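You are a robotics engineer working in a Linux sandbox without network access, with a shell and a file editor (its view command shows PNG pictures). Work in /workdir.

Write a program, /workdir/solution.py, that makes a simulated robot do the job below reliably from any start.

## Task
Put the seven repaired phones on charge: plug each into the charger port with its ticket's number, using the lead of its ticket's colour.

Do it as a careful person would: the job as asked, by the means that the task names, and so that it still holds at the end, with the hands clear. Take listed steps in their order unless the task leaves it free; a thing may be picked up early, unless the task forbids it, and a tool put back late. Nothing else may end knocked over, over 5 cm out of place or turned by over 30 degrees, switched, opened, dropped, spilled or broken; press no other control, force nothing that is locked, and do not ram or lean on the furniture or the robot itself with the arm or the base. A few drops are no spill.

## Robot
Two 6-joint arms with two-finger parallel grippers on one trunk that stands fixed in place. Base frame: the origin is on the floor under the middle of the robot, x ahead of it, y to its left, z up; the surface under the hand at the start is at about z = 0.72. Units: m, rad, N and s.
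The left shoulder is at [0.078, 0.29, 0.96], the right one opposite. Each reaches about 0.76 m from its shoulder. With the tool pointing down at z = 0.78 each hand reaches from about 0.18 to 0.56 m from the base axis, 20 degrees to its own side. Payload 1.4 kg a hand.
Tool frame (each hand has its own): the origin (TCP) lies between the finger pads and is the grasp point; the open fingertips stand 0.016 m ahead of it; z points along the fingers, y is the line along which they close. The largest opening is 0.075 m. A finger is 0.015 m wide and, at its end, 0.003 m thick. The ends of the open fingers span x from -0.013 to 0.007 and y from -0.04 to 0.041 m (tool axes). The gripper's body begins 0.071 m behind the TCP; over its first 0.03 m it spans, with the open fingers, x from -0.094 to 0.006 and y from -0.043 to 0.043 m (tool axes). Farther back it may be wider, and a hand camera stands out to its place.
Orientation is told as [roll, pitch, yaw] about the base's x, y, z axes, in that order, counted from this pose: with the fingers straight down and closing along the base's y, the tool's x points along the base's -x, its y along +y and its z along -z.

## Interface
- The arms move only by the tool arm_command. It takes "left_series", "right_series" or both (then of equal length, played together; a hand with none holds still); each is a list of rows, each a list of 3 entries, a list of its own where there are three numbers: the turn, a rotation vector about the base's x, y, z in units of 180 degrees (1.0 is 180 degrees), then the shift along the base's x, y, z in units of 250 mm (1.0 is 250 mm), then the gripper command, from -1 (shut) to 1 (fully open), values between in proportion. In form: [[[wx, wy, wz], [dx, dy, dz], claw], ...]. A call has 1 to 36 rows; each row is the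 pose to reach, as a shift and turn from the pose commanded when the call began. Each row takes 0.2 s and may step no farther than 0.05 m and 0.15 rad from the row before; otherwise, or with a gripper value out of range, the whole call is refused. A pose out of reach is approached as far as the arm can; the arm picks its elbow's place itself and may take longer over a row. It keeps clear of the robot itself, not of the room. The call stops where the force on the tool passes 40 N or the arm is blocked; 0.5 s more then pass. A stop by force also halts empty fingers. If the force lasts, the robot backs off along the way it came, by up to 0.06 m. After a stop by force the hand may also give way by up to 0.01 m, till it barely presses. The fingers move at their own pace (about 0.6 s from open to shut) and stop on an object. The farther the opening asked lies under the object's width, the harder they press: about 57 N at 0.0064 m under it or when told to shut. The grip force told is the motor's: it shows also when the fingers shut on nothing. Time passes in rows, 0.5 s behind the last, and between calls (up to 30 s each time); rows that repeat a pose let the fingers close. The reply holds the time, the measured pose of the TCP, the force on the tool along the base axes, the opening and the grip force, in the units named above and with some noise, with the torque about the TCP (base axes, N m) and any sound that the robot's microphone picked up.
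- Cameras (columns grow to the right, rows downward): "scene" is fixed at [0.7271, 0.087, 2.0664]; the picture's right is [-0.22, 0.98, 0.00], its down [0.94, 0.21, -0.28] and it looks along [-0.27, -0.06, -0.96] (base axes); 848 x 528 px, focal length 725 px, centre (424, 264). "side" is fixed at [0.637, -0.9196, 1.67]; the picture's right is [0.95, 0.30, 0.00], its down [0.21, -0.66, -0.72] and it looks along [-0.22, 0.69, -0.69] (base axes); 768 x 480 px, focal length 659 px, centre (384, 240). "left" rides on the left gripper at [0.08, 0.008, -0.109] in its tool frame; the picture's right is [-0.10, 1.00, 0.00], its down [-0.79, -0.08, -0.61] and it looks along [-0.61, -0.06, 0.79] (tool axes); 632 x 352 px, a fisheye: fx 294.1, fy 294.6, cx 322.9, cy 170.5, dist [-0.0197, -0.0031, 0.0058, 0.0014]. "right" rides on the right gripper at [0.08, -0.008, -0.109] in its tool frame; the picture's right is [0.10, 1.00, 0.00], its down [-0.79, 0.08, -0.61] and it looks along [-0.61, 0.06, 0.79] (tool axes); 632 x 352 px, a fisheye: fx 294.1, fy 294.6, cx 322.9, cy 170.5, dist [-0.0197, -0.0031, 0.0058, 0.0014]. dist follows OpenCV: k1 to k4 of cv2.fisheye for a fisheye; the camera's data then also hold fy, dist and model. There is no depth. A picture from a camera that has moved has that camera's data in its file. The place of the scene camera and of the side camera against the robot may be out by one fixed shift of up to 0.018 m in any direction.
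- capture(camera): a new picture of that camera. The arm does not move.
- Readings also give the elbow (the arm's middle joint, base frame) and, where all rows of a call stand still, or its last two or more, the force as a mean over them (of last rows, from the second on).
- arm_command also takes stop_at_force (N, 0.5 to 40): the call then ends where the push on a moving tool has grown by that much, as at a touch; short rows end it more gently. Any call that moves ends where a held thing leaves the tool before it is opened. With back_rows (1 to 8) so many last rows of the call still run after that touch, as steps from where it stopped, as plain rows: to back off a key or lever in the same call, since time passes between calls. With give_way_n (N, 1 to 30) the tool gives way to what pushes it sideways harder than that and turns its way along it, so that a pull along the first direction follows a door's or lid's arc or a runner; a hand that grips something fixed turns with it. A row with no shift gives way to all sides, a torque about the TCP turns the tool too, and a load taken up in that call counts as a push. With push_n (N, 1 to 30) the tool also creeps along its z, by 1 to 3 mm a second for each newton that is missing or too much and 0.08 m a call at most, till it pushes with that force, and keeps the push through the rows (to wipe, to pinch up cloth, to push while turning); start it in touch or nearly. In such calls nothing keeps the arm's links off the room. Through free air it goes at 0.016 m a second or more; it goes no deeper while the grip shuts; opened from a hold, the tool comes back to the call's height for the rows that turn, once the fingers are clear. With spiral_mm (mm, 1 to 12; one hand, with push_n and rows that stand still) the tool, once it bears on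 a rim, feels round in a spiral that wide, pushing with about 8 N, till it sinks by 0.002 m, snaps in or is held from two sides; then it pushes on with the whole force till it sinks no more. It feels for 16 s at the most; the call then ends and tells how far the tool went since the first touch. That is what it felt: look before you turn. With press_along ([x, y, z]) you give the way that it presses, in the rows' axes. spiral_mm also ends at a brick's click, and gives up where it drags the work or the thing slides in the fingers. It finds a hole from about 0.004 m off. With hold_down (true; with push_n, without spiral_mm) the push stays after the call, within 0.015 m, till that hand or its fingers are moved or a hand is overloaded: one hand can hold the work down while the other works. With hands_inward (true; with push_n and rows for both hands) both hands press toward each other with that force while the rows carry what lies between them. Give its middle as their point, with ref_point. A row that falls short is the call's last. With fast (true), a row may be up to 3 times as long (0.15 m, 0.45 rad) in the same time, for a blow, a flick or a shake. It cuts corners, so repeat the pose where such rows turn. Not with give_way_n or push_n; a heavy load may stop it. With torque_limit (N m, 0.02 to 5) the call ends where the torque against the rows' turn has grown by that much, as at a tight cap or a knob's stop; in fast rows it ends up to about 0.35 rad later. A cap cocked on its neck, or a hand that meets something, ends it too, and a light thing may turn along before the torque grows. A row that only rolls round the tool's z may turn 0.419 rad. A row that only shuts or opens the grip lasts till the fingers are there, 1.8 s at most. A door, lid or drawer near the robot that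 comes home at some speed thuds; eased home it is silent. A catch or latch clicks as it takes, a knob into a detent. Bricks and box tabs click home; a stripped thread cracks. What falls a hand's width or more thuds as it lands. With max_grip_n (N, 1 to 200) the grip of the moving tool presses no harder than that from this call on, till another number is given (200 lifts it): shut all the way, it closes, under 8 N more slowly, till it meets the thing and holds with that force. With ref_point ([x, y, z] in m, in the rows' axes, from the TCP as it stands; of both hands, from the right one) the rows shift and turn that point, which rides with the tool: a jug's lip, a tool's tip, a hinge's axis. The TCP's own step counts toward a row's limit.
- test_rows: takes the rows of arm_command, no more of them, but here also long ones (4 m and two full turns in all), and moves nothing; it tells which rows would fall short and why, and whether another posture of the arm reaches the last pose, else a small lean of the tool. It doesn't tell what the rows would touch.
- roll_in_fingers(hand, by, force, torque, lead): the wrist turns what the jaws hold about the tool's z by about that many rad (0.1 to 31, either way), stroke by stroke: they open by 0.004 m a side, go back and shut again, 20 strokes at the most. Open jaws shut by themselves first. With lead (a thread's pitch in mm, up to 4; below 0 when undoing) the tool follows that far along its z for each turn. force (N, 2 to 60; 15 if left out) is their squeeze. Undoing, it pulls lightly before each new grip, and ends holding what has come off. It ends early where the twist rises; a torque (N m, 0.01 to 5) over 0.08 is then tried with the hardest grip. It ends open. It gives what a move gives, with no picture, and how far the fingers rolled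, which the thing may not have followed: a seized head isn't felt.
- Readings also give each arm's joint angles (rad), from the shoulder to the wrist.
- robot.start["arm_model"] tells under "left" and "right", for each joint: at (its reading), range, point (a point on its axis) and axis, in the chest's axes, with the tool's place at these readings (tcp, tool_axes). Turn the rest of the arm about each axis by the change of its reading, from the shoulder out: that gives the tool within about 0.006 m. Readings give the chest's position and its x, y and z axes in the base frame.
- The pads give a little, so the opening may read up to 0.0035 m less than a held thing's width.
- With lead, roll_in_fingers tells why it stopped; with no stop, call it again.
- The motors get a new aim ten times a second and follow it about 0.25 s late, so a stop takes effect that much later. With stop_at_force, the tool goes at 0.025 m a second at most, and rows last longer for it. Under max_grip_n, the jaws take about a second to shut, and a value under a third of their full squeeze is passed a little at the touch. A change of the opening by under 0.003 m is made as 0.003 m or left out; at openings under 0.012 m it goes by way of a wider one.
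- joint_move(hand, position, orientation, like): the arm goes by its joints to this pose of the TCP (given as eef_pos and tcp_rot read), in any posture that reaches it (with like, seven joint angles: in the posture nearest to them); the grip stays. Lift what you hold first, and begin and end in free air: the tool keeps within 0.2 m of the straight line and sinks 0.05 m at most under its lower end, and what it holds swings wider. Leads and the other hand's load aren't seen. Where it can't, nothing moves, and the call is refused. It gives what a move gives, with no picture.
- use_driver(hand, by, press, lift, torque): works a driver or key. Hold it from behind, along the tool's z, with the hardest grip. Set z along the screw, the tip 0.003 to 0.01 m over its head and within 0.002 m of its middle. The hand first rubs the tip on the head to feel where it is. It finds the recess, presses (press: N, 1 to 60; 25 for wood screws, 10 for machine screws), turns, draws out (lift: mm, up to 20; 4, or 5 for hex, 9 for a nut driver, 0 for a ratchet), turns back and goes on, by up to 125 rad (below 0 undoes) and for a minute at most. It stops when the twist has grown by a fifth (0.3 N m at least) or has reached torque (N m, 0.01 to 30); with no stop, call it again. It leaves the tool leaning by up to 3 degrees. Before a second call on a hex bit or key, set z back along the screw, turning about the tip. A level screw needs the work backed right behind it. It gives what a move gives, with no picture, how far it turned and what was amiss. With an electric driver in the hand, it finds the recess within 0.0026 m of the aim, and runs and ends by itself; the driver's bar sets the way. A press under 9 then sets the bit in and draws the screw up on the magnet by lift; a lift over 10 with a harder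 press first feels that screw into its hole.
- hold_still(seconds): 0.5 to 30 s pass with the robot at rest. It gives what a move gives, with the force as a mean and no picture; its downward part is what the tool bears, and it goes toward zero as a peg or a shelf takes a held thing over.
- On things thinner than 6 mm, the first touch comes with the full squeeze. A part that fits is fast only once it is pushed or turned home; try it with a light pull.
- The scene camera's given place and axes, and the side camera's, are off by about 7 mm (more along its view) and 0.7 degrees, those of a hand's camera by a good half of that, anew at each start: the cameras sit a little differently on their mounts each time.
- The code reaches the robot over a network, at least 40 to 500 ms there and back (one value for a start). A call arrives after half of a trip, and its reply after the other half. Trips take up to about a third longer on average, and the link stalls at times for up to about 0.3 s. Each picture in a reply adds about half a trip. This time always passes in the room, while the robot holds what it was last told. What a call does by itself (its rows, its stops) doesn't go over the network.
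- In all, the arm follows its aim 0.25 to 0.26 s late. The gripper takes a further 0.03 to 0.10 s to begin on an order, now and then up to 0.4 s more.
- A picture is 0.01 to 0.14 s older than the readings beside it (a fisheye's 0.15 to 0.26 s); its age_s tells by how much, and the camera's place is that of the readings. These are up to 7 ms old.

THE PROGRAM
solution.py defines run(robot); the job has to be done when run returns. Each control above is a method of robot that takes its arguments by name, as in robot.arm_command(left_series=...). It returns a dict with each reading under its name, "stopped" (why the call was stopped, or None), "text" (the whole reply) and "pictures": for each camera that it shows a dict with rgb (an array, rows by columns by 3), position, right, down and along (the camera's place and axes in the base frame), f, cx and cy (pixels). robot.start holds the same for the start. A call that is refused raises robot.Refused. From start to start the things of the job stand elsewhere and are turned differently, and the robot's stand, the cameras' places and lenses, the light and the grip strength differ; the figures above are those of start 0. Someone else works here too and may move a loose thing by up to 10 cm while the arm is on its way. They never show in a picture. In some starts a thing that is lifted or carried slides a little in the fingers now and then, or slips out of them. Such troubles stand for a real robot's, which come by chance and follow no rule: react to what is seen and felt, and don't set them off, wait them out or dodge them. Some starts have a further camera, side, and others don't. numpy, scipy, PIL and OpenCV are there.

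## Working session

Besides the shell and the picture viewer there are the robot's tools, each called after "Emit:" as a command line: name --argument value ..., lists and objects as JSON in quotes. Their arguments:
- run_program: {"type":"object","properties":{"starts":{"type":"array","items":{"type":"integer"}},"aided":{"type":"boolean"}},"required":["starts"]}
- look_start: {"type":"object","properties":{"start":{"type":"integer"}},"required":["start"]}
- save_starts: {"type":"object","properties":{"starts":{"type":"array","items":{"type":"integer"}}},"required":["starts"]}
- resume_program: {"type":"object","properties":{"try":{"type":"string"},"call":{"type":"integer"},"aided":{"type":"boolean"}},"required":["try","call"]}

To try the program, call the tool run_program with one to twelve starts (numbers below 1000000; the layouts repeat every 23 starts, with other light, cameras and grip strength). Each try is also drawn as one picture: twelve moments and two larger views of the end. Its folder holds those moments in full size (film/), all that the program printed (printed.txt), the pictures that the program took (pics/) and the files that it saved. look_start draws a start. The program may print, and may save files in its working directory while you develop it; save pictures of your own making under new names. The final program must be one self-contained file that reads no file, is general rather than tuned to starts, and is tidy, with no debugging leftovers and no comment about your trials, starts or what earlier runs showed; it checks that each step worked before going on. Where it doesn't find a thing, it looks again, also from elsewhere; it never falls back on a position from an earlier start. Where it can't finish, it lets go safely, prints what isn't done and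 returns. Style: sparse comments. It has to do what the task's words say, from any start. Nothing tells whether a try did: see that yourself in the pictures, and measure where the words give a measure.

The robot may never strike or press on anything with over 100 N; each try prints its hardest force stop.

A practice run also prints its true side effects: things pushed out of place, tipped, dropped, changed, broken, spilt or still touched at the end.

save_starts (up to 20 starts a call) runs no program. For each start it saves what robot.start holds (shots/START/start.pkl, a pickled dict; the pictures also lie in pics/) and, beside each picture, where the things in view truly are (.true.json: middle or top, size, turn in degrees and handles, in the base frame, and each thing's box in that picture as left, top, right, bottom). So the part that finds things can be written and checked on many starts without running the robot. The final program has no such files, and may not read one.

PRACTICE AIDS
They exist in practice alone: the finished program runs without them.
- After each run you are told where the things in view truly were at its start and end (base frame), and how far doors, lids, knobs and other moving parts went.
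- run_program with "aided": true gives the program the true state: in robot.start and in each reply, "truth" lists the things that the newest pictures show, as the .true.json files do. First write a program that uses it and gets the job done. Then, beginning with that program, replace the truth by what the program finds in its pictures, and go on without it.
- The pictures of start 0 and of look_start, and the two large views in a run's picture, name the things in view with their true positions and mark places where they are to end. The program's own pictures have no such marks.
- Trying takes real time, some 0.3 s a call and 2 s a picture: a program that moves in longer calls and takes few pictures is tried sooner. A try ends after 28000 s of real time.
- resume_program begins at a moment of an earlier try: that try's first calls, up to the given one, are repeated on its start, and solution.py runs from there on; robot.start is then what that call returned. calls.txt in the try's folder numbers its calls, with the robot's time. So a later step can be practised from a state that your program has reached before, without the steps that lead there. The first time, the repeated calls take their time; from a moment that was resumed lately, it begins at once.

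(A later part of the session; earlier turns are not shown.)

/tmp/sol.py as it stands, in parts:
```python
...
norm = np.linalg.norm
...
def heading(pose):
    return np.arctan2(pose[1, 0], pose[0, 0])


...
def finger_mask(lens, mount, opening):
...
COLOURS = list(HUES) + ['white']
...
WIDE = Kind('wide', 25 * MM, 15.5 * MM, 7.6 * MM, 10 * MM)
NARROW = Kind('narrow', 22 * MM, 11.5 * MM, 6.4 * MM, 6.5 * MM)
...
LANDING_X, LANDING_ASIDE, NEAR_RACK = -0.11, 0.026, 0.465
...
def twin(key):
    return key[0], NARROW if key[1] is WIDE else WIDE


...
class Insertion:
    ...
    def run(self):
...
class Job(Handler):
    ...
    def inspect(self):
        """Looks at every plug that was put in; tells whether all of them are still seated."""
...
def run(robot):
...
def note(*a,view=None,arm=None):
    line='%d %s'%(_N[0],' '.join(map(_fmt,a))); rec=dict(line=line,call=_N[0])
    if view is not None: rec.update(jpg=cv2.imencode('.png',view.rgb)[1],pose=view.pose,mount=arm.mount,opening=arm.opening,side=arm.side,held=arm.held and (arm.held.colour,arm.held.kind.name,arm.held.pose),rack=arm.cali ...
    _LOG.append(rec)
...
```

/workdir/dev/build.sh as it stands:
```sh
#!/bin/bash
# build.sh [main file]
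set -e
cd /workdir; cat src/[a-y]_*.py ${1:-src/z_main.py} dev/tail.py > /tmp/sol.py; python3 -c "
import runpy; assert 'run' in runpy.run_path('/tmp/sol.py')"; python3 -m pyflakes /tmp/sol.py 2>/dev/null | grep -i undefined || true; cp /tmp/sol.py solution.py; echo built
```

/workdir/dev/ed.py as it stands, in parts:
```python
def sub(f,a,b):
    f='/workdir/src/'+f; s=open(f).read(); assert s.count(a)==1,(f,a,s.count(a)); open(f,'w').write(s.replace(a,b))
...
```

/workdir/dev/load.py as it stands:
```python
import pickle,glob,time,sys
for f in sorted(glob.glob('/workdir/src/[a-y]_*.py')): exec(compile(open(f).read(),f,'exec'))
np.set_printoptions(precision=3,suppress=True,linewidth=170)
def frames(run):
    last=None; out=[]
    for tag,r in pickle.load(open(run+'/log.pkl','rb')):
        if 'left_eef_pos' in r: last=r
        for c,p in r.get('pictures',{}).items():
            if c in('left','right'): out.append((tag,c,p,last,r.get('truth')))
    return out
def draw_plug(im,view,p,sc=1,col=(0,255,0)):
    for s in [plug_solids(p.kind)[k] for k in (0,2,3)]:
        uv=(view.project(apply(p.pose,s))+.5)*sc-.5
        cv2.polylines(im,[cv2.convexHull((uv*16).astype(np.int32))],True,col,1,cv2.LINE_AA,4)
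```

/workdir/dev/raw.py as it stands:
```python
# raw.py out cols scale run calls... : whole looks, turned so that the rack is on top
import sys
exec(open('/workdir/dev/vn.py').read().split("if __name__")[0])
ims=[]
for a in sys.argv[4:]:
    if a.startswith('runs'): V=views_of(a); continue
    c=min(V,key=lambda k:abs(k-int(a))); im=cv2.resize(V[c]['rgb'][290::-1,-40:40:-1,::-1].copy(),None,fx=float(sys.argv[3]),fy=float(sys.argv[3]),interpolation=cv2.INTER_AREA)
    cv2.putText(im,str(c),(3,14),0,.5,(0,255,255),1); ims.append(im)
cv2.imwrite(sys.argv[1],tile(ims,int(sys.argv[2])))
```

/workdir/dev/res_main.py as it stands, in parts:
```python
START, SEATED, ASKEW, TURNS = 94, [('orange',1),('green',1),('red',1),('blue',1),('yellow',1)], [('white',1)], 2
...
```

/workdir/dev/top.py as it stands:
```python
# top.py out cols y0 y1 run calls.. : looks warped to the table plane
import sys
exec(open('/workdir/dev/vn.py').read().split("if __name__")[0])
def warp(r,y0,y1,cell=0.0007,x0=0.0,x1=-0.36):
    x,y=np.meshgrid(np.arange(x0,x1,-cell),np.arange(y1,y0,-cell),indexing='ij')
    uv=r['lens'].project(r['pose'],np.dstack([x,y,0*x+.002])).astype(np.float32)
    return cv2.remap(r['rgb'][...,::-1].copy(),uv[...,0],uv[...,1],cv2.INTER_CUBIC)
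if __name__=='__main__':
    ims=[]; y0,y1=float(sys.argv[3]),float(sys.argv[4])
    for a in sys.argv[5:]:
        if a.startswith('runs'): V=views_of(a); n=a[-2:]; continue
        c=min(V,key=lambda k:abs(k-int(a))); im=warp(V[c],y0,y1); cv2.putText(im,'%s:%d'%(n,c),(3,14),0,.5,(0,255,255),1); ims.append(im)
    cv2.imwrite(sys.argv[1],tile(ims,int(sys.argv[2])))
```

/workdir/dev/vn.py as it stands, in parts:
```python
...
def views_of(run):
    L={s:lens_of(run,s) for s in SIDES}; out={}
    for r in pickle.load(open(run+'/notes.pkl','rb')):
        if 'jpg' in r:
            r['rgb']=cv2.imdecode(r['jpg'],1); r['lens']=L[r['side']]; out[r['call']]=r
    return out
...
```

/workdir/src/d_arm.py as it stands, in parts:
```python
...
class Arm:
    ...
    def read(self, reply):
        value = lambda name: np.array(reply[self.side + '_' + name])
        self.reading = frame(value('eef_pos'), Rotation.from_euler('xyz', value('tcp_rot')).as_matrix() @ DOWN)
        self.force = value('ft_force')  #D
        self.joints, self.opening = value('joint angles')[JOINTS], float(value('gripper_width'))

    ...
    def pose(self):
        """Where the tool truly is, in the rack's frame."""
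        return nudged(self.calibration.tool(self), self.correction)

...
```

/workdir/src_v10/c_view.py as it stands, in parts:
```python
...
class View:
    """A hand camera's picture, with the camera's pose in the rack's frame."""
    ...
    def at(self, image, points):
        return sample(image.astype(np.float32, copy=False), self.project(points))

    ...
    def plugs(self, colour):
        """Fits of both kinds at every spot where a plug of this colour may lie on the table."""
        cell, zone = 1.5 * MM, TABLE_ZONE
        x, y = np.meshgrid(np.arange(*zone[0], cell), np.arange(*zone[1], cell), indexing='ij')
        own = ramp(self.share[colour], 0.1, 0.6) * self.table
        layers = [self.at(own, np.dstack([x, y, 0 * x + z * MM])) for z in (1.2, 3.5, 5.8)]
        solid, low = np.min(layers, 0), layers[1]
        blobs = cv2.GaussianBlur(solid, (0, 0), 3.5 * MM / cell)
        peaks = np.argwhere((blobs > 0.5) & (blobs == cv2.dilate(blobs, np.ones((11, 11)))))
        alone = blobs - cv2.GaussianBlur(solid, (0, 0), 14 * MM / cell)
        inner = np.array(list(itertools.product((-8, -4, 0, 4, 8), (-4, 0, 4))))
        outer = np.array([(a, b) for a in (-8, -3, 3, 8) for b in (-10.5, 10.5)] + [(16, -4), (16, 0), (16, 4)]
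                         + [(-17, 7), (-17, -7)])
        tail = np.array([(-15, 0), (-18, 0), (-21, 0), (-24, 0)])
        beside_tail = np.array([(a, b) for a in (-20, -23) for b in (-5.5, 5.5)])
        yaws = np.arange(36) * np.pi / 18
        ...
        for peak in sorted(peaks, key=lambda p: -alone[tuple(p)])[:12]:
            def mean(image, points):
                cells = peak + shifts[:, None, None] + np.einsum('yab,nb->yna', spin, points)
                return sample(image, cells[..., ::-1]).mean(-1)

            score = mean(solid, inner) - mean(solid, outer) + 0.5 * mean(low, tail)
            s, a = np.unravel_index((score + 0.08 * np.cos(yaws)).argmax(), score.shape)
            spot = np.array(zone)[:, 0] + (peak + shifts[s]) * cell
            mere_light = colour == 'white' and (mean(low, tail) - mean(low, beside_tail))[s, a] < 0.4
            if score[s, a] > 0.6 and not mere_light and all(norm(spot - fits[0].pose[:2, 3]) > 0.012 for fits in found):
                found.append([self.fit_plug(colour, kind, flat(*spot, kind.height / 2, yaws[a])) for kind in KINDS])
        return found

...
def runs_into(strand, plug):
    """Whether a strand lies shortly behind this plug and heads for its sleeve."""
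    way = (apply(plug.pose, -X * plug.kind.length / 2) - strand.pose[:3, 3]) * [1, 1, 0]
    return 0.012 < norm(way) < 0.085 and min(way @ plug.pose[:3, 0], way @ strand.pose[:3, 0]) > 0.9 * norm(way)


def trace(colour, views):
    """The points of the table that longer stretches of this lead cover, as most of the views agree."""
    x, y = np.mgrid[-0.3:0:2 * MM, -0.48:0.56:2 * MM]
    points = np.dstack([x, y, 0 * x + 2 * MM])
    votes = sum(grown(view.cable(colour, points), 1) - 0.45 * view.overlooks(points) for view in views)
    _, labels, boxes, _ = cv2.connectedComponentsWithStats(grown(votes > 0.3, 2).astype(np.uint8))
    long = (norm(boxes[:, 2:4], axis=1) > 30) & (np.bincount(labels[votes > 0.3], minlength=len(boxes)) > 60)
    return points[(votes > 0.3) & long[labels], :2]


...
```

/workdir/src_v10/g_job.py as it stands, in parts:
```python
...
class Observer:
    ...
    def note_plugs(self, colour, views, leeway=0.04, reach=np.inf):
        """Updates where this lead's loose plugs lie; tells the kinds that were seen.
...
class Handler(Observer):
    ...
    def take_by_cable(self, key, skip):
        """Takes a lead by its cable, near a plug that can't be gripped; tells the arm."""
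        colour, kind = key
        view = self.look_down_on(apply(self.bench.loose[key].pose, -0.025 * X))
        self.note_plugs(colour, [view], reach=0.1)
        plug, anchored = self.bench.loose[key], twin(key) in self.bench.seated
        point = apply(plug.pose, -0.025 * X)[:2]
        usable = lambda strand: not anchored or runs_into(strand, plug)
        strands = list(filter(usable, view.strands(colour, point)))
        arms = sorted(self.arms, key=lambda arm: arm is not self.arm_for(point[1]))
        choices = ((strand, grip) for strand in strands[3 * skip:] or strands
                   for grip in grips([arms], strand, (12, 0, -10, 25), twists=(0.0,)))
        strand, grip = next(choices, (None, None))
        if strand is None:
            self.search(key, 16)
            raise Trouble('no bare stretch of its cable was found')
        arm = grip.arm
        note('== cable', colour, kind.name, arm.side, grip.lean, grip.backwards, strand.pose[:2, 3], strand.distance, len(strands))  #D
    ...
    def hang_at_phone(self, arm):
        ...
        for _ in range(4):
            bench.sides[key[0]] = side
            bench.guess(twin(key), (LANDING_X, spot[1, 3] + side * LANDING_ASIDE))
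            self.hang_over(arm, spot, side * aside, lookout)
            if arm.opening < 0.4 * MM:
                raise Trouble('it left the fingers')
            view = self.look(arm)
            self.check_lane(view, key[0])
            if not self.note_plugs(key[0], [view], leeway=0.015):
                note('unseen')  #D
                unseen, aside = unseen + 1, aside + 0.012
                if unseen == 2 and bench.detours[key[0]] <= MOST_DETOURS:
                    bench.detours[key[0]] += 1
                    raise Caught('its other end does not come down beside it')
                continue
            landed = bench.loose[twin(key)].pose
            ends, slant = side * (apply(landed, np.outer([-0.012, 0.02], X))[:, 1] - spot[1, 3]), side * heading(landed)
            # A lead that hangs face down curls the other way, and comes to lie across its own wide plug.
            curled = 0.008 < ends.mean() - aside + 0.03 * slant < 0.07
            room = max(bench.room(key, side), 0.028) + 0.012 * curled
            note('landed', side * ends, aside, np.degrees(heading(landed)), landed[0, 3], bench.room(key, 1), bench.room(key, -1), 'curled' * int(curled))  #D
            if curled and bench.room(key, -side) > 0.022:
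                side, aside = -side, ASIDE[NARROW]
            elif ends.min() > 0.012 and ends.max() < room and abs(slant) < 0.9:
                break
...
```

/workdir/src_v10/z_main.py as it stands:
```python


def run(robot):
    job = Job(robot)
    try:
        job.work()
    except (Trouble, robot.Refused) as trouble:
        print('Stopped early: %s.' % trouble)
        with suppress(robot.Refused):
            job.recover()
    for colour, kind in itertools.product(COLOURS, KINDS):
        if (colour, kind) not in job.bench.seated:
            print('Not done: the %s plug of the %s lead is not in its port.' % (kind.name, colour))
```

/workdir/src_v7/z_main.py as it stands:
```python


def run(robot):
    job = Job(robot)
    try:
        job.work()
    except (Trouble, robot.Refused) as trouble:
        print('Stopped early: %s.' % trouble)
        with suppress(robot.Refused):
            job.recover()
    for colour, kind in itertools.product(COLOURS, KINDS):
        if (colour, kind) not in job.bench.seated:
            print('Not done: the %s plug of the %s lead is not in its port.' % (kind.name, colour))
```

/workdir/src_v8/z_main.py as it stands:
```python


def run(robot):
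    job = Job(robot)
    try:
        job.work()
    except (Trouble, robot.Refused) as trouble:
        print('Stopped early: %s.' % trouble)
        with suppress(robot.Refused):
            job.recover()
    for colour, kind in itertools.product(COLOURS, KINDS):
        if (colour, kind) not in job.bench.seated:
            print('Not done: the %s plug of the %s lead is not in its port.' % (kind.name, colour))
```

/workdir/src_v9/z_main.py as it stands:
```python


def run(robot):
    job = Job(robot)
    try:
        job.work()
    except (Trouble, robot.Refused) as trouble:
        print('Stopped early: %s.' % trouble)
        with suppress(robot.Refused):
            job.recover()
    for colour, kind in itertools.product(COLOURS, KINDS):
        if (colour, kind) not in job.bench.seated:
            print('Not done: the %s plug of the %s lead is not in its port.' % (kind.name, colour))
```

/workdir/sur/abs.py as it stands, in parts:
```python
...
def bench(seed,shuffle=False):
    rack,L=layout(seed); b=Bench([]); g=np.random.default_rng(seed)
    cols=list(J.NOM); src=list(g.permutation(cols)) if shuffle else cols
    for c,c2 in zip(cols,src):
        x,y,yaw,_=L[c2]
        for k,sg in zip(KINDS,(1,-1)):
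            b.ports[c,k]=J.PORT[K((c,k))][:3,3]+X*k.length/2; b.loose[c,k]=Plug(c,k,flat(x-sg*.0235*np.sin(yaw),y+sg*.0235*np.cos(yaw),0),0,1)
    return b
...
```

```bash
cd /workdir && awk '$1>=172 && $1<=235' runs/037_start1012/notes.txt | grep -vE ' look |plug (yel|ora|pur|blue|red)' | cut -c1-170 | head -70; echo ...; grep -E 'plug white' runs/037_start1012/notes.txt | awk '$1>235' | cut -c1-120; awk '$1>=484 && $1<=520' runs/037_start1012/notes.txt | cut -c1-200; python3 dev/top.py v/a.png 3 0.05 0.45 runs/037_start1012 175 183 186 189 192 208
```

```text
172 #### turn white 0.2606 0 [('w', 0.26), ('g', 0.42), ('p', 0.04), ('o', -0.3), ('y', -0.14), ('b', -0.22), ('p', 0.18)]
172 hand [-137.5  -81.6    0.6]mm
172 == pick white narrow left 25 False True 0
175 plug white narrow [-82.7 -85.7]mm -63.92 0.172 1 1
177 close 0.1284 0.1497 0.9984 23.23 crossed 31.99
177 clutter [4.37 4.82]
178 down [-10.66  -6.6   -6.74   0.43  -0.64   2.25] F 1.7 sag (np.float64(0.0), np.float64(-1.6))
179 width 11
180 held 1.71 8.283 [-1.6  3.3  0. ]mm 0.04473 0.8244 2.24
185 plug white wide [-162.8  197.4]mm -91.13 0.06689 0.6522 6
185 landed [-29.3 -61.3]mm 0.047 -91.13 -0.1628 0.04765 0.02065 
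189 plug white wide [-163.7  176.6]mm -96.35 0.09384 0.8887 6
189 landed [-50.1 -81.9]mm 0.067 -96.35 -0.1637 0.04765 0.02065 
193 plug white wide [-162.9  196.5]mm -86.31 0.1282 0.748 5
193 landed [-30.1 -62.1]mm 0.087 -86.31 -0.1629 0.04765 0.02065 
197 plug white wide [-163.8  176.5]mm -97.08 0.1109 0.905 6
197 landed [-50.3 -82. ]mm 0.107 -97.08 -0.1638 0.04765 0.02065 
199 hold 0.0106 [0. 0. 0.]mm 0.1284 0.7288 [-0.2 -0.  -0.3]mm pitch 1.803 0.1122
199 port [ 0.  -0.2  0. ]mm 0.9443
200 near [-3.3 -1.1  2.5]mm
201 touch [-0.7 -0.8  2.5]mm
202 try [-0.7  0.  -0.9]mm [1.7 0.4 2.4]mm [ 0.   1.2 -3. ]mm
203 heard: snap
203 push 15 [5.6 0.2 2.7]mm
209 plug green narrow [-43.1 -66.4]mm 59.28 0.04022 1 2
209 plug green wide [-96.8 -29.2]mm 90.59 0.04055 0.9975 2
209 == dragged green green
231 plug green wide [-96.9 -29.3]mm 89.52 0.04763 0.9949 3
231 plug green narrow [-43.8 -66.7]mm 59.64 0.024 1 3
231 plug white wide [  5.4 275.8]mm 84.34 0.06759 0.5085 14
231 #### turn green 0.424 0 [('g', 0.42), ('p', 0.04), ('o', -0.3), ('y', -0.14), ('b', -0.22), ('p', 0.18)]
231 hand [ 5.4 64.8  0.6]mm
231 == pick green narrow right 25 False True 0
233 plug green narrow [-43.6 -67.6]mm 60.07 0.04498 1 2
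233 plug green wide [-96.9 -31.2]mm 90.48 0.04419 1 2
235 close 0.07235 0.177 0.981 0 crossed 0
235 clutter [-4.2 -2.4]
...
274 plug white wide [  5.2 277. ]mm 83.86 0.07044 0.5078 12
346 plug white wide [  5.2 276.6]mm 84.43 0.07084 0.5135 16
508 plug white wide [ -6.3 267. ]mm 75.14 0.1046 0.9942 1
510 plug white wide [ -6.6 267.4]mm 75.63 0.1258 0.9976 1
512 plug white wide [ -6.5 268.3]mm 75.73 0.1532 0.9998 1
514 plug white wide [ -6.6 267.2]mm 79.58 0.1372 0.9973 1
516 plug white wide [ -6.4 267.4]mm 76.46 0.1259 0.9945 2
518 plug white wide [ -6.7 268.4]mm 78.86 0.129 0.9963 1
520 plug white wide [ -7.  268.4]mm 77.36 0.1569 1 1
522 plug white wide [ -6.2 267.3]mm 74.82 0.1328 0.9931 1
524 plug white wide [ -6.7 267.4]mm 77.02 0.1221 0.9993 1
526 plug white wide [ -6.3 267.7]mm 74.51 0.1211 0.9944 1
528 plug white wide [ -6.1 268.6]mm 73.88 0.1413 0.9849 1
530 plug white wide [ -6.3 267.7]mm 75.61 0.1274 0.9916 2
532 plug white wide [ -6.3 267.5]mm 75.54 0.1273 0.9941 2
534 plug white wide [ -6.6 267.1]mm 76.66 0.1294 0.9978 1
536 plug white wide [ -5.9 268.3]mm 71.07 0.1431 0.982 1
538 plug white wide [ -6.2 267.7]mm 75.46 0.1238 0.9927 1
540 plug white wide [ -6.8 267.6]mm 78.36 0.1219 1 1
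542 plug white wide [ -6.9 267.6]mm 78.88 0.1136 0.9993 1
544 plug white wide [ -6.5 268.3]mm 76.41 0.1431 0.9959 2
546 plug white wide [ -6.6 267.7]mm 76.3 0.121 0.9978 1
548 plug white wide [ -6.5 267.9]mm 77.47 0.1221 1 2
550 plug white wide [ -6.6 267.8]mm 76.66 0.1228 0.9962 1
552 plug white wide [ -6.6 268.5]mm 76.79 0.1543 0.995 1
554 plug white wide [ -6.4 267.6]mm 77.09 0.1164 0.9959 1
556 plug white wide [ -6.4 267.3]mm 75.4 0.1275 0.9964 1
558 plug white wide [ -6.4 267.4]mm 75.65 0.1328 0.9924 1
560 plug white wide [ -6.5 268.8]mm 77.28 0.1574 0.9991 1
562 plug white wide [ -6.6 267.2]mm 77.51 0.1277 0.9979 1
564 plug white wide [ -6.1 267.3]mm 76.21 0.1194 0.9944 2
566 plug white wide [ -6.4 268.2]mm 77.25 0.1154 0.9938 1
484 push 21 [ 8.1  0.3 -0.3]mm
485 heard: snap
485 STOP right stopped in row 11 (right hand): the arm was blocked; the commanded pose is now the measured one []
485 push 24 [11.   0.4 -0.7]mm
488 #### turn blue None 0 {}
488 == pick blue wide right 25 False True 0
490 look right 174 0.9405 [ 1.11 -4.75  2.58  0.84  0.28  0.11]
490 plug blue wide [-105.2 -206. ]mm -3.953 0.0102 0.9995 1
492 look right 137 0.8726 [-0.15 -4.17  1.55  1.43  0.82  0.59]
492 close 0.01431 0.06869 0.9979 0 crossed 0
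492 clutter [-4.2 -2.4]
493 down [ 0.74  2.57  1.62 -1.26 -0.67 -1.08] F 4.3 sag (np.float64(1.0), np.float64(-2.7))
494 width 15.2
495 look right 114 0.8143 [ 0.23 -3.63  0.99  1.79  0.54  0.91]
495 held 0.1696 2.723 [ 0.4 -0.   0. ]mm 0.02461 0.8476 0.9056
498 look right 210 0.8714 [-1.65 -5.51  2.21 -0.5   0.28 -0.68]
498 hold 0.0148 [-0.1 -0.  -0.1]mm 0.03958 0.7507 [-0.1 -0.  -0.2]mm pitch 1.181 0.02568
498 port [0.5 0.4 0. ]mm 0.9306
499 near [-3.8  0.6  1. ]mm
500 touch [2.8 0.  0. ]mm
501 try [2.8 0.  0.9]mm [ 5.5 -0.1  0.3]mm [ 0.  -0.5 -0.8]mm
502 heard: snap
502 push 15 [10.8  0.3  0.1]mm
505 #### turn white None 0 {}
508 look left 99 0.825 [ 0.15 -2.76  5.13 -0.99  0.02 -0.7 ]
508 plug white wide [ -6.3 267. ]mm 75.14 0.1046 0.9942 1
508 !! TROUBLE white - it lies out of reach
508 #### turn white None 1 {}
510 look left 100 0.8333 [ 0.2  -1.38  4.66 -0.99 -0.05 -0.92]
510 plug white wide [ -6.6 267.4]mm 75.63 0.1258 0.9976 1
510 !! TROUBLE white - it lies out of reach
510 #### turn white None 2 {}
512 look left 106 0.8413 [ 1.18 -1.94  3.79 -0.46  0.44 -0.82]
512 plug white wide [ -6.5 268.3]mm 75.73 0.1532 0.9998 1
514 look left 96 0.8205 [ 0.81 -0.69  0.23 -1.22 -1.71 -0.59]
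514 plug white wide [ -6.6 267.2]mm 79.58 0.1372 0.9973 1
514 !! TROUBLE white - no bare stretch of its cable was found
514 #### turn white None 3 {}
516 look left 99 0.8319 [ 0.35 -0.89 -0.15 -1.03 -1.98 -1.04]
516 plug white wide [ -6.4 267.4]mm 76.46 0.1259 0.9945 2
516 !! TROUBLE white - it lies out of reach
516 #### turn white None 4 {}
518 look left 103 0.8443 [ 0.64 -1.7  -0.01 -1.36 -1.28 -0.69]
518 plug white wide [ -6.7 268.4]mm 78.86 0.129 0.9963 1
518 !! TROUBLE white - it lies out of reach
518 #### turn white None 5 {}
520 look left 108 0.8438 [ 0.5  -1.44  4.24 -0.31  0.25 -0.65]
520 plug white wide [ -7.  268.4]mm 77.36 0.1569 1 1
```

View /workdir/v/a.png

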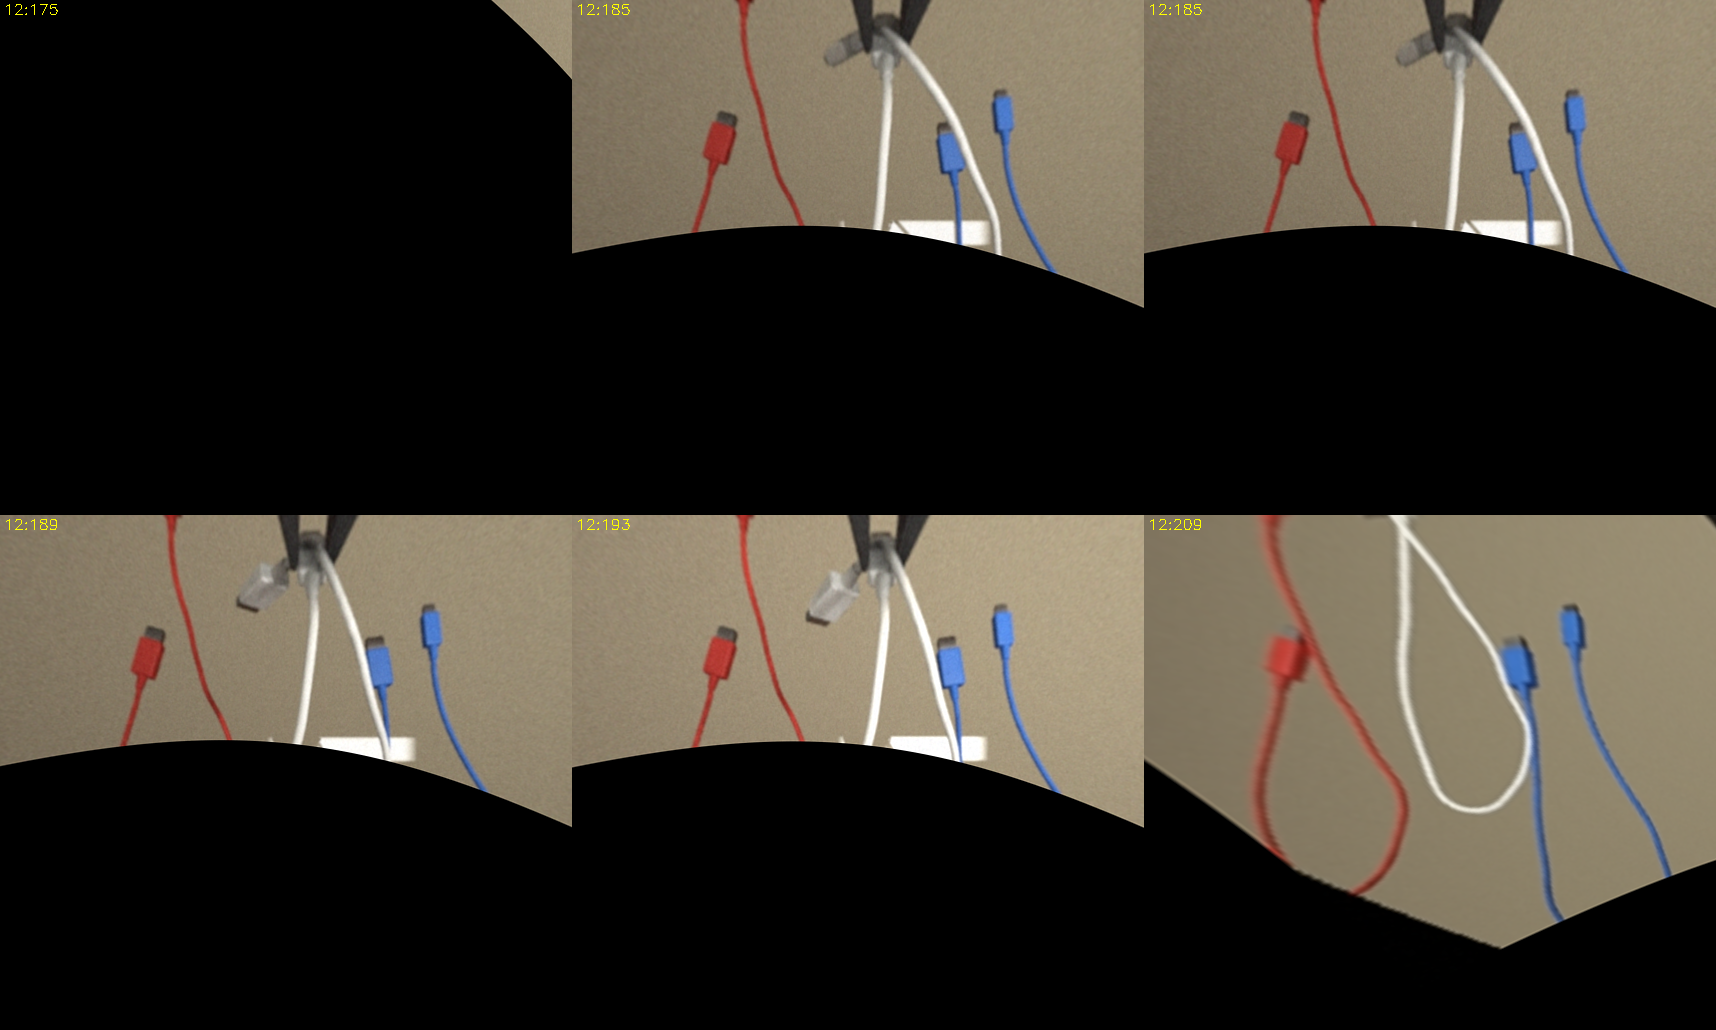

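```bash
cd /workdir && python3 dev/raw.py v/a.png 3 1.0 runs/037_start1012 175 177 180 185 199 508; cat dev/vn.py | head -40
```

```text
# vn.py run out scale cols w h calls...   : crops of looks round the fingertips with the model drawn in
import sys,json
exec(open('/workdir/dev/load.py').read())
def lens_of(run,side):
    j=json.load(open(run+'/pics/000_%s.json'%side)); j['rgb']=np.zeros((352,632,3),np.uint8); return Lens(j)
def views_of(run):
    L={s:lens_of(run,s) for s in SIDES}; out={}
    for r in pickle.load(open(run+'/notes.pkl','rb')):
        if 'jpg' in r:
            r['rgb']=cv2.imdecode(r['jpg'],1); r['lens']=L[r['side']]; out[r['call']]=r
    return out
def view_of(r): return View(r['lens'],r['rgb'],r['pose'],finger_mask(r['lens'],r['mount'],r['opening']))
KN={'wide':WIDE,'narrow':NARROW}
def crop(r,sc,w,h,draw=True,at=None,gamma=.8):
    lens=r['lens']; c=lens.project(r['mount'],MM*np.array([-8,0,26.])) if at is None else at
    x0,y0=int(np.clip(c[0]-w/2,0,632-w)),int(np.clip(c[1]-h/2,0,352-h))
    im=cv2.resize(r['rgb'][y0:y0+h,x0:x0+w,::-1].copy(),None,fx=sc,fy=sc,interpolation=cv2.INTER_CUBIC)
    im=(255*(im/255.)**gamma).astype(np.uint8)
    P=lambda p:((lens.project(r['pose'],p)-[x0,y0]+.5)*sc-.5)
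    if draw:
        if r['held']:
            tool=r['pose']@inv(r['mount']); k=KN[r['held'][1]]
            for s in [plug_solids(k)[i] for i in (1,3)]:
                cv2.polylines(im,[cv2.convexHull((P(apply(tool@r['held'][2],s))*16).astype(np.int32))],True,(255,0,255),1,cv2.LINE_AA,4)
        for k in range(7):
            for m,a,b in ((charger_port(k+1),6.75,2.87),(phone_port(k),4.3,1.2)):
                cv2.polylines(im,[(P(m+MM*np.array([(0,a,b),(0,-a,b),(0,-a,-b),(0,a,-b)]))*16).astype(np.int32)],True,(0,255,0),1,cv2.LINE_AA,4)
    cv2.putText(im,str(r['call']),(3,14),0,.5,(0,255,255),1)
    return im
def tile(ims,cols):
    while len(ims)%cols: ims.append(ims[0]*0)
    return np.vstack([np.hstack(ims[k:k+cols]) for k in range(0,len(ims),cols)])
if __name__=='__main__':
    out,sc,cols,w,h=sys.argv[1],float(sys.argv[2]),int(sys.argv[3]),int(sys.argv[4]),int(sys.argv[5]); ims=[]
    for a in sys.argv[6:]:
        if a.startswith('runs'): V=views_of(a); continue
        ims.append(crop(V[min(V,key=lambda k:abs(k-.1-int(a.rstrip('n'))))],sc,w,h,not a.endswith('n')))
    cv2.imwrite(out,tile(ims,cols))
```

View /workdir/v/a.png

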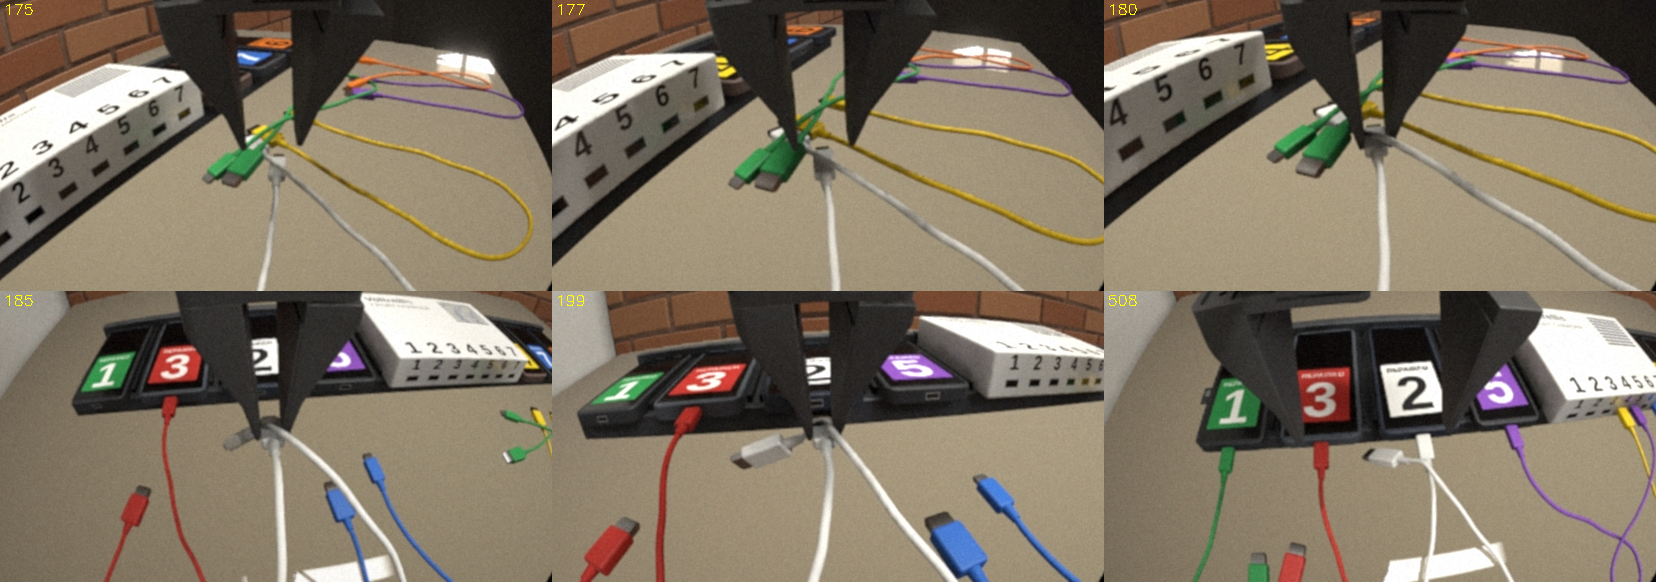

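```bash
cd /workdir && cat > dev/land.py <<'EOF'
import glob,re,numpy as np
rows=[]
for f in sorted(glob.glob('runs/0[23][0-9]_*/notes.txt')):
    if f<'runs/029': continue
    col=None
    for l in open(f):
        if '#### turn' in l: col=l.split()[3]
        m=re.match(r'(\d+) landed \[\s*(\S+)\s+(\S+?)\s*\]mm (\S+) (\S+) (\S+)',l)
        if m: rows.append((f[5:18],col,int(m[1]),float(m[2]),float(m[3]),float(m[5]),float(m[6])))
A=np.array([r[3:] for r in rows]); print(len(A)); print('heading pct',np.percentile(abs(A[:,2]),[50,90,97,99,100])); print('x pct',np.percentile(A[:,3],[0,1,3,50,97,99,100]))
for r in rows:
    if abs(r[5])>50 or r[6]<-0.145 or r[6]>-0.065: print(r)
EOF
python3 dev/land.py; cat dev/res_main.py | head -60
```

```text
641
heading pct [ 7.63  20.49  35.264 49.644 97.08 ]
x pct [-0.1638   -0.1308   -0.1222   -0.1103   -0.083158 -0.077364 -0.07131 ]
('029_start72/n', 'blue', 373, 34.3, 59.9, 53.16, -0.1084)
('029_start72/n', 'blue', 385, -36.2, -11.6, 50.24, -0.1053)
('029_start78/n', 'orange', 431, 105.1, 134.4, 66.16, -0.1065)
('037_start1012', 'white', 185, -29.3, -61.3, -91.13, -0.1628)
('037_start1012', 'white', 189, -50.1, -81.9, -96.35, -0.1637)
('037_start1012', 'white', 193, -30.1, -62.1, -86.31, -0.1629)
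('037_start1012', 'white', 197, -50.3, -82.0, -97.08, -0.1638)

START, SEATED, ASKEW, TURNS = 94, [('orange',1),('green',1),('red',1),('blue',1),('yellow',1)], [('white',1)], 2
def run(robot):
    import pickle
    robot.start = pickle.load(open('/workdir/shots/%d/start.pkl' % START, 'rb'))
    job = Job(robot)
    reply = robot.hold_still(seconds=0.5)
    for arm in job.arms:
        arm.read(reply); arm.commanded = arm.reading
    for arm in job.arms:
        arm.play([arm.chain.inverse(shifted(arm.reading, Z * max(0, 0.9 - arm.reading[2, 3])), arm.joints)[0]])
    job.locate_rack()
    b = job.bench
    for slot, (c, n) in enumerate(zip('green red white purple yellow blue orange'.split(), (1, 3, 2, 5, 4, 7, 6))):
        b.assign((c, WIDE), charger_port(n)); b.assign((c, NARROW), phone_port(slot))
    for c, k in SEATED:
        b.seated.add((c, KINDS[k]))
    for c, k in ASKEW:
        job.askew[c, KINDS[k]] = 1
    job.note_leads(job.look_round())
    for _ in range(TURNS):
        job.take_turn(['white'])
        if ('white', NARROW) in b.seated: break
```

```bash
cd /workdir && cat > /tmp/e2.py <<'EOF'
exec(open('dev/ed.py').read())
sub('c_view.py',"""        solid, low = np.min(layers, 0), layers[1]
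""","""        solid, low, framed = np.min(layers, 0), layers[1], self.at(~self.lens.rim, np.dstack([x, y, 0 * x]))
""")
sub('c_view.py',"""            mere_light = colour == 'white' and (mean(low, tail) - mean(low, beside_tail))[s, a] < 0.4
            if score[s, a] > 0.6 and not mere_light and""","""            # Glare may look like a white plug, but it has no thin cable, or is cut off by the picture's edge.
            glare = colour == 'white' and ((mean(low, tail) - mean(low, beside_tail))[s, a] < 0.4
                                           or mean(framed, outer)[s, a] < 0.95)
            if score[s, a] > 0.6 and not glare and""")
sub('c_view.py',"""def trace(colour, views):""",'''def trails(strand, port):
    """Whether a strand lies where the cable of a plug in this port runs."""
    x, y, _ = strand.pose[:3, 3] - port
    return abs(y) < -0.25 * x


def trace(colour, views):''')
sub('g_job.py',"""        usable = lambda strand: not anchored or runs_into(strand, plug)
        strands = list(filter(usable, view.strands(colour, point)))
""","""        strands, usable = view.strands(colour, point), lambda strand: not anchored or runs_into(strand, plug)
        if skip and not any(map(usable, strands)):
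            usable = lambda strand: not trails(strand, self.bench.ports[twin(key)])
        strands = list(filter(usable, strands))
""")
sub('g_job.py',"""            if not self.note_plugs(key[0], [view], leeway=0.015):
                note('unseen')  #D""","""            seen, landed = self.note_plugs(key[0], [view], leeway=0.015), bench.loose[twin(key)].pose
            if not seen or abs(landed[0, 3] - LANDING_X) > 0.05 or abs(heading(landed)) > 1.3:
                note('unseen')  #D""")
sub('g_job.py',"""            landed = bench.loose[twin(key)].pose
            ends,""","""            ends,""")
EOF
cp -r src src_v11; python3 /tmp/e2.py && dev/build.sh && python3 dev/lint.py; cat dev/load.py; nproc
cat > dev/wh.py <<'EOF'
import sys,glob,re,runpy,multiprocessing as mp
exec(open('/workdir/dev/vn.py').read().split("if __name__")[0])
old={}; exec(''.join(open(f).read() for f in sorted(glob.glob('/workdir/src_v11/[a-c]_*.py'))),old)
def job(run):
    V=views_of(run); out=[]; n=0
    notes={}
    for l in open(run+'/notes.txt'):
        m=re.match(r'(\d+) plug white (\w+) \[\s*(\S+)\s+(\S+?)\s*\]mm',l)
        if m: notes.setdefault(int(m[1]),[]).append((m[2],np.array([float(m[3]),float(m[4])])*1e-3))
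    for c,r in V.items():
        if c not in notes or c<27: continue
        f=finger_mask(r['lens'],r['mount'],r['opening'])
        a=old['View'](r['lens'],r['rgb'],r['pose'],f).plugs('white'); b=View(r['lens'],r['rgb'],r['pose'],f).plugs('white')
        for kind,p in notes[c]:
            near=lambda L:any(norm(x[0].pose[:2,3]-p)<0.008 for x in L)
            n+=near(a)
            if near(a) and not near(b): out.append((run[5:],c,kind,(p*1e3).round()))
    return n,out
if __name__=='__main__':
    R=mp.Pool(8).map(job,sorted(glob.glob('runs/03[5-7]_*')))
    print(sum(r[0] for r in R))
    for r in R:
        for o in r[1]: print(o)
EOF
OMP_NUM_THREADS=1 timeout 560 python3 dev/wh.py
```

```text
built
unused: []
unused defs: ['__getattr__']
import pickle,glob,time,sys
for f in sorted(glob.glob('/workdir/src/[a-y]_*.py')): exec(compile(open(f).read(),f,'exec'))
np.set_printoptions(precision=3,suppress=True,linewidth=170)
def frames(run):
    last=None; out=[]
    for tag,r in pickle.load(open(run+'/log.pkl','rb')):
        if 'left_eef_pos' in r: last=r
        for c,p in r.get('pictures',{}).items():
            if c in('left','right'): out.append((tag,c,p,last,r.get('truth')))
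    return out
def draw_plug(im,view,p,sc=1,col=(0,255,0)):
    for s in [plug_solids(p.kind)[k] for k in (0,2,3)]:
        uv=(view.project(apply(p.pose,s))+.5)*sc-.5
        cv2.polylines(im,[cv2.convexHull((uv*16).astype(np.int32))],True,col,1,cv2.LINE_AA,4)
2
391
('036_start141', 212, 'wide', array([-96., -18.]))
('037_start1012', 185, 'wide', array([-163.,  197.]))
('037_start1012', 189, 'wide', array([-164.,  177.]))
('037_start1012', 193, 'wide', array([-163.,  196.]))
('037_start1012', 197, 'wide', array([-164.,  176.]))
```

Emit:
save_starts --starts '[1012]'

```text
shots/1012: start.pkl, pics/000_scene.true.json, pics/000_right.true.json, pics/000_left.true.json, pics/000_side.true.json
```

```bash
cd /workdir && python3 - <<'EOF'
s=open('dev/res_main.py').read()
s=s.replace(s.split('\n')[1],"START, SEATED, ASKEW, TURNS = 1012, [(c,1) for c in COLOURS]+[('yellow',0),('purple',0),('blue',0)], [], 8")
s=s.replace("    for _ in range(TURNS):","    job.setbacks['white'] = 5\n    for _ in range(TURNS):").replace("if ('white', NARROW) in b.seated: break","if ('white', WIDE) in b.seated: break\n    job.inspect()")
open('dev/res2_main.py','w').write(s)
EOF
dev/build.sh dev/res2_main.py
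```

```text
built
```

Emit:
resume_program --try "037_start1012" --call 505

```text
start 1012: the program ran to its end; ended at 1629 s after 157 calls; force stops 0; side effects: none; picture: runs/039_start1012/film.png
truly, at the start (base frame, m): green lead middle [0.288, 0.076, 0.723]; wide green plug middle [0.422, 0.114, 0.724], turned -84.0 degrees; narrow green plug middle [0.404, 0.071, 0.723], turned -79.0 degrees; red lead middle [0.22, 0.374, 0.722]; wide red plug middle [0.358, 0.35, 0.724], turned -112.0 degrees; narrow red plug middle [0.318, 0.309, 0.724], turned -98.0 degrees; white lead middle [0.3, -0.048, 0.723]; wide white plug middle [0.419, -0.081, 0.724], turned -115.0 degrees; narrow white plug middle [0.407, -0.126, 0.723], turned -119.0 degrees; purple lead middle [0.265, -0.359, 0.722]; wide purple plug middle [0.383, -0.308, 0.724], turned -77.0 degrees; narrow purple plug middle [0.394, -0.355, 0.723], turned -77.0 degrees; yellow lead middle [0.309, -0.175, 0.722]; wide yellow plug middle [0.438, -0.183, 0.724], turned -104.0 degrees; narrow yellow plug middle [0.426, -0.229, 0.723], turned -104.0 degrees; blue lead middle [0.286, 0.268, 0.723]
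truly, at the end (base frame, m): green lead middle [0.317, 0.356, 0.728]; wide green plug middle [0.385, 0.312, 0.724], turned 92.0 degrees; narrow green plug middle [0.479, 0.34, 0.746], turned 90.0 degrees; red lead middle [0.318, 0.256, 0.726]; wide red plug middle [0.394, 0.285, 0.724], turned -104.0 degrees; narrow red plug middle [0.479, 0.258, 0.746], turned -90.0 degrees; white lead middle [0.337, 0.179, 0.73]; wide white plug middle [0.427, 0.195, 0.733], turned 120.0 degrees; narrow white plug middle [0.479, 0.178, 0.74], turned 85.0 degrees; purple lead middle [0.379, 0.0, 0.735]; wide purple plug middle [0.478, -0.091, 0.754], turned -90.0 degrees; narrow purple plug middle [0.479, 0.094, 0.746], turned -90.0 degrees; yellow lead middle [0.355, -0.146, 0.732]; wide yellow plug middle [0.478, -0.063, 0.753], turned -90.0 degrees; narrow yellow plug middle [0.479, -0.22, 0.746], turned -90.0 degrees; blue lead middle [0.355, -0.229, 0.734]
real 250 s
```

```bash
cd /workdir; grep -vE ' look |plug (yel|ora|pur|blue|red|green)|seat (yel|ora|pur|blue|red|green)' runs/039_start1012/notes.txt | cut -c1-170
```

```text
5 mount left 0.9516 [ 0.49 -0.14 -0.84  4.56  1.26 -2.83]
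5 rack 238 0.8881
7 mount right 0.8871 [-2.15 -1.99  1.68 -3.22 -0.95 -7.82]
7 rack 250 0.8361
29 plug white wide [ -3.2 268.2]mm 76.56 0.08432 0.9085 19
29 #### turn white None 5 {}
32 plug white wide [ -6.4 268.4]mm 73.95 0.1644 0.9918 1
32 == cable white wide left 12 False [-54.3 217.4]mm 0.056 12
35 down [-4.59 -3.77 -2.8   0.25 -1.93 -0.03] F 1.5 sag (np.float64(0.3), np.float64(-2.3))
36 width 2.7
41 put [-85.  268.6]mm 0
45 #### turn white None 0 {}
45 == pick white wide left 25 False True 0
47 plug white wide [-54.8 243.8]mm 113.5 0.3481 0.8153 1
47 == pick white wide left 25 False True -0.5
49 plug white wide [-71.4 260.9]mm -2.713 0.2509 1 2
49 == pick white wide left 25 False True 0
53 plug white wide [-163.9  238.1]mm 88.85 0.1624 1 2
53 == pick white wide right 25 False True 0
59 plug white wide [-60.  246.1]mm 74.29 0.1942 1 2
59 !! TROUBLE white - it could not be made out
59 #### turn white None 1 {}
59 == pick white wide left 25 False True 0
61 plug white wide [-70.5 261.7]mm 7.168 0.2941 0.9978 1
61 == pick white wide left 25 False True 0
65 plug white wide [-64.6 245.8]mm 64.48 0.2076 0.9992 1
65 == pick white wide left 25 False True 0
69 plug white wide [-65.1 247.7]mm 55.45 0.1925 0.9997 1
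69 == pick white wide left 25 False True 0
71 plug white wide [-69.5 258.1]mm -2.513 0.27 0.9984 1
71 !! TROUBLE white - it could not be made out
71 #### turn white None 2 {}
73 plug white wide [-63.9 246.1]mm 63.4 0.1769 0.9951 2
75 plug white wide [-65.4 246.4]mm 60.69 0.2121 1 1
75 !! TROUBLE white - no bare stretch of its cable was found
75 #### turn white None 3 {}
75 == pick white wide left 25 False True 0
77 plug white wide [-67.6 259.3]mm 176.1 0.3079 0.9965 1
77 == pick white wide left 25 True True 0
79 plug white wide [-56.5 241.7]mm 98.54 0.3485 0.9962 1
79 == pick white wide left 25 False True -0.34
81 plug white wide [-72.1 262.1]mm 5.041 0.2768 0.9969 1
81 == pick white wide left 25 False True 0
85 plug white wide [-163.5  238.7]mm 90.3 0.1797 0.9976 2
85 !! TROUBLE white - it could not be made out
85 #### turn white None 4 {}
85 == pick white wide right 25 False True 0
95 plug white wide [-66.  249.1]mm 45.71 0.1816 1 4
95 == pick white wide left 25 False True 0
97 plug white wide [-63.1 255.6]mm 2.234 0.3025 0.9938 1
97 == pick white wide left 25 False True 0
101 plug white wide [-65.  246.9]mm 55.45 0.1879 0.9983 1
101 == pick white wide left 25 False True 0
103 plug white wide [-68.7 258.5]mm -5.801 0.2936 0.9995 1
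103 !! TROUBLE white - it could not be made out
103 #### turn white None 5 {}
105 plug white wide [-63.3 245. ]mm 74.68 0.2537 0.9984 2
105 == cable white wide left 12 True [-25.9 230.9]mm 0.05 7
108 down [ 8.69 27.1  -8.66 -7.73  0.31  9.68] F 6.6 sag (np.float64(0.8), np.float64(-0.9))
109 width 0
109 !! TROUBLE white - the fingers did not close on its cable alone
111 #### turn white None 6 {}
111 == pick white wide left 25 False True 0
113 plug white wide [-65.7 270.1]mm 121.3 0.3658 0.9595 1
113 == pick white wide left 12 False True -0.5
115 plug white wide [-67. 263.]mm -26.63 0.4615 1 1
115 == pick white wide left 25 False True 0
119 plug white wide [-158.8  243.6]mm 89.16 0.1723 0.9989 2
119 == pick white wide right 25 False True 0
133 plug white wide [-59.8 252.1]mm 67.82 0.1736 1 7
133 !! TROUBLE white - it could not be made out
143 seat white narrow [-5.5  0.   0. ]mm 0.08545 0.8182
145 seat white narrow [-7.2  0.   0. ]mm 0.8542 0.8555
147 seat white narrow [-0.2  0.   0. ]mm 0.4581 0.5977
149 seat white narrow [-6.5  0.   0. ]mm 0.2526 0.8769
149 == unseated white narrow [np.float64(0.005515462048764864), inf, inf, np.float64(0.006462417760975151)]
149 == press white narrow 0.005515
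153 width 0
```

```bash
cd /workdir && python3 dev/raw.py v/a.png 3 1.0 runs/039_start1012 32 34 38 40 47 59 73 105 143
```

```text
Traceback (most recent call last):
  File "/workdir/dev/raw.py", line 6, in <module>
    if a.startswith('runs'): V=views_of(a); continue
                               ~~~~~~~~^^^
  File "<string>", line 7, in views_of
  File "<string>", line 5, in lens_of
FileNotFoundError: [Errno 2] No such file or directory: 'runs/039_start1012/pics/000_left.json'
```

View /workdir/v/a.png

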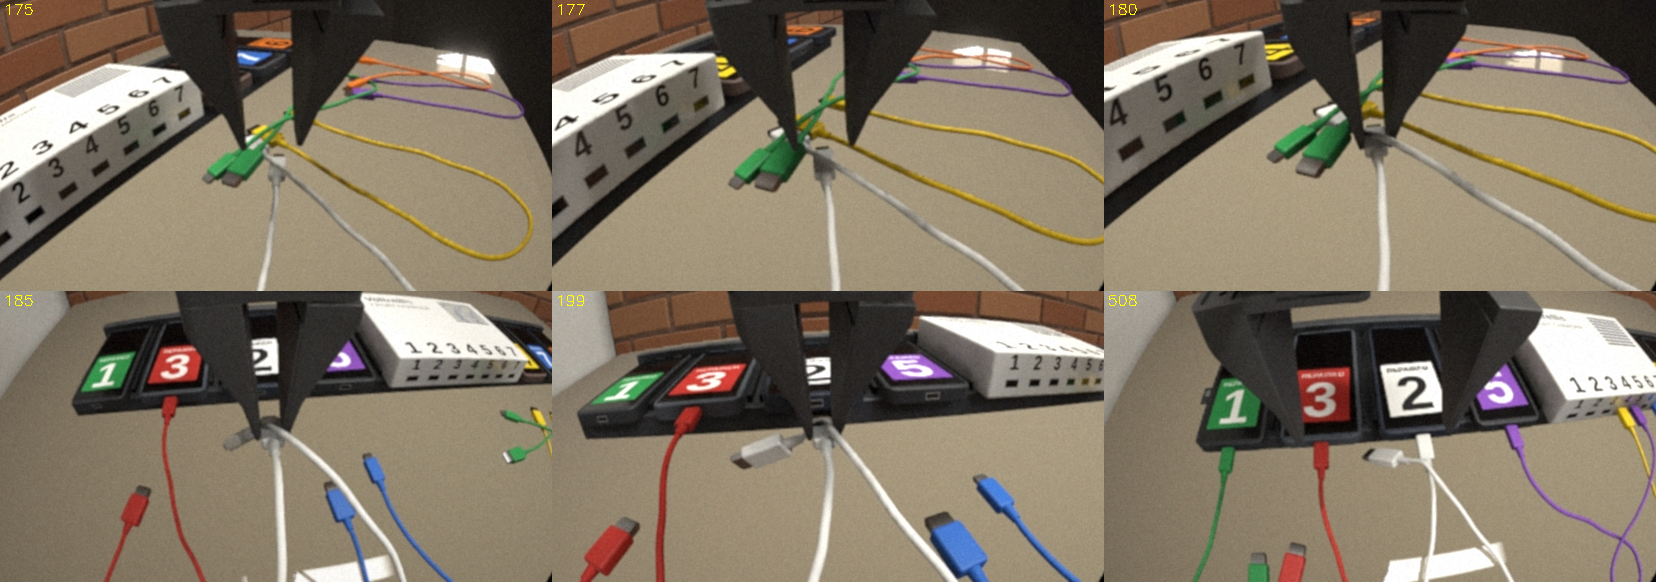

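```bash
cd /workdir && cp runs/037_start1012/pics/000_{left,right}.json runs/039_start1012/pics/ && python3 dev/raw.py v/a.png 3 1.0 runs/039_start1012 32 34 38 40 47 59 73 105 143
```

```text
(no output)
```

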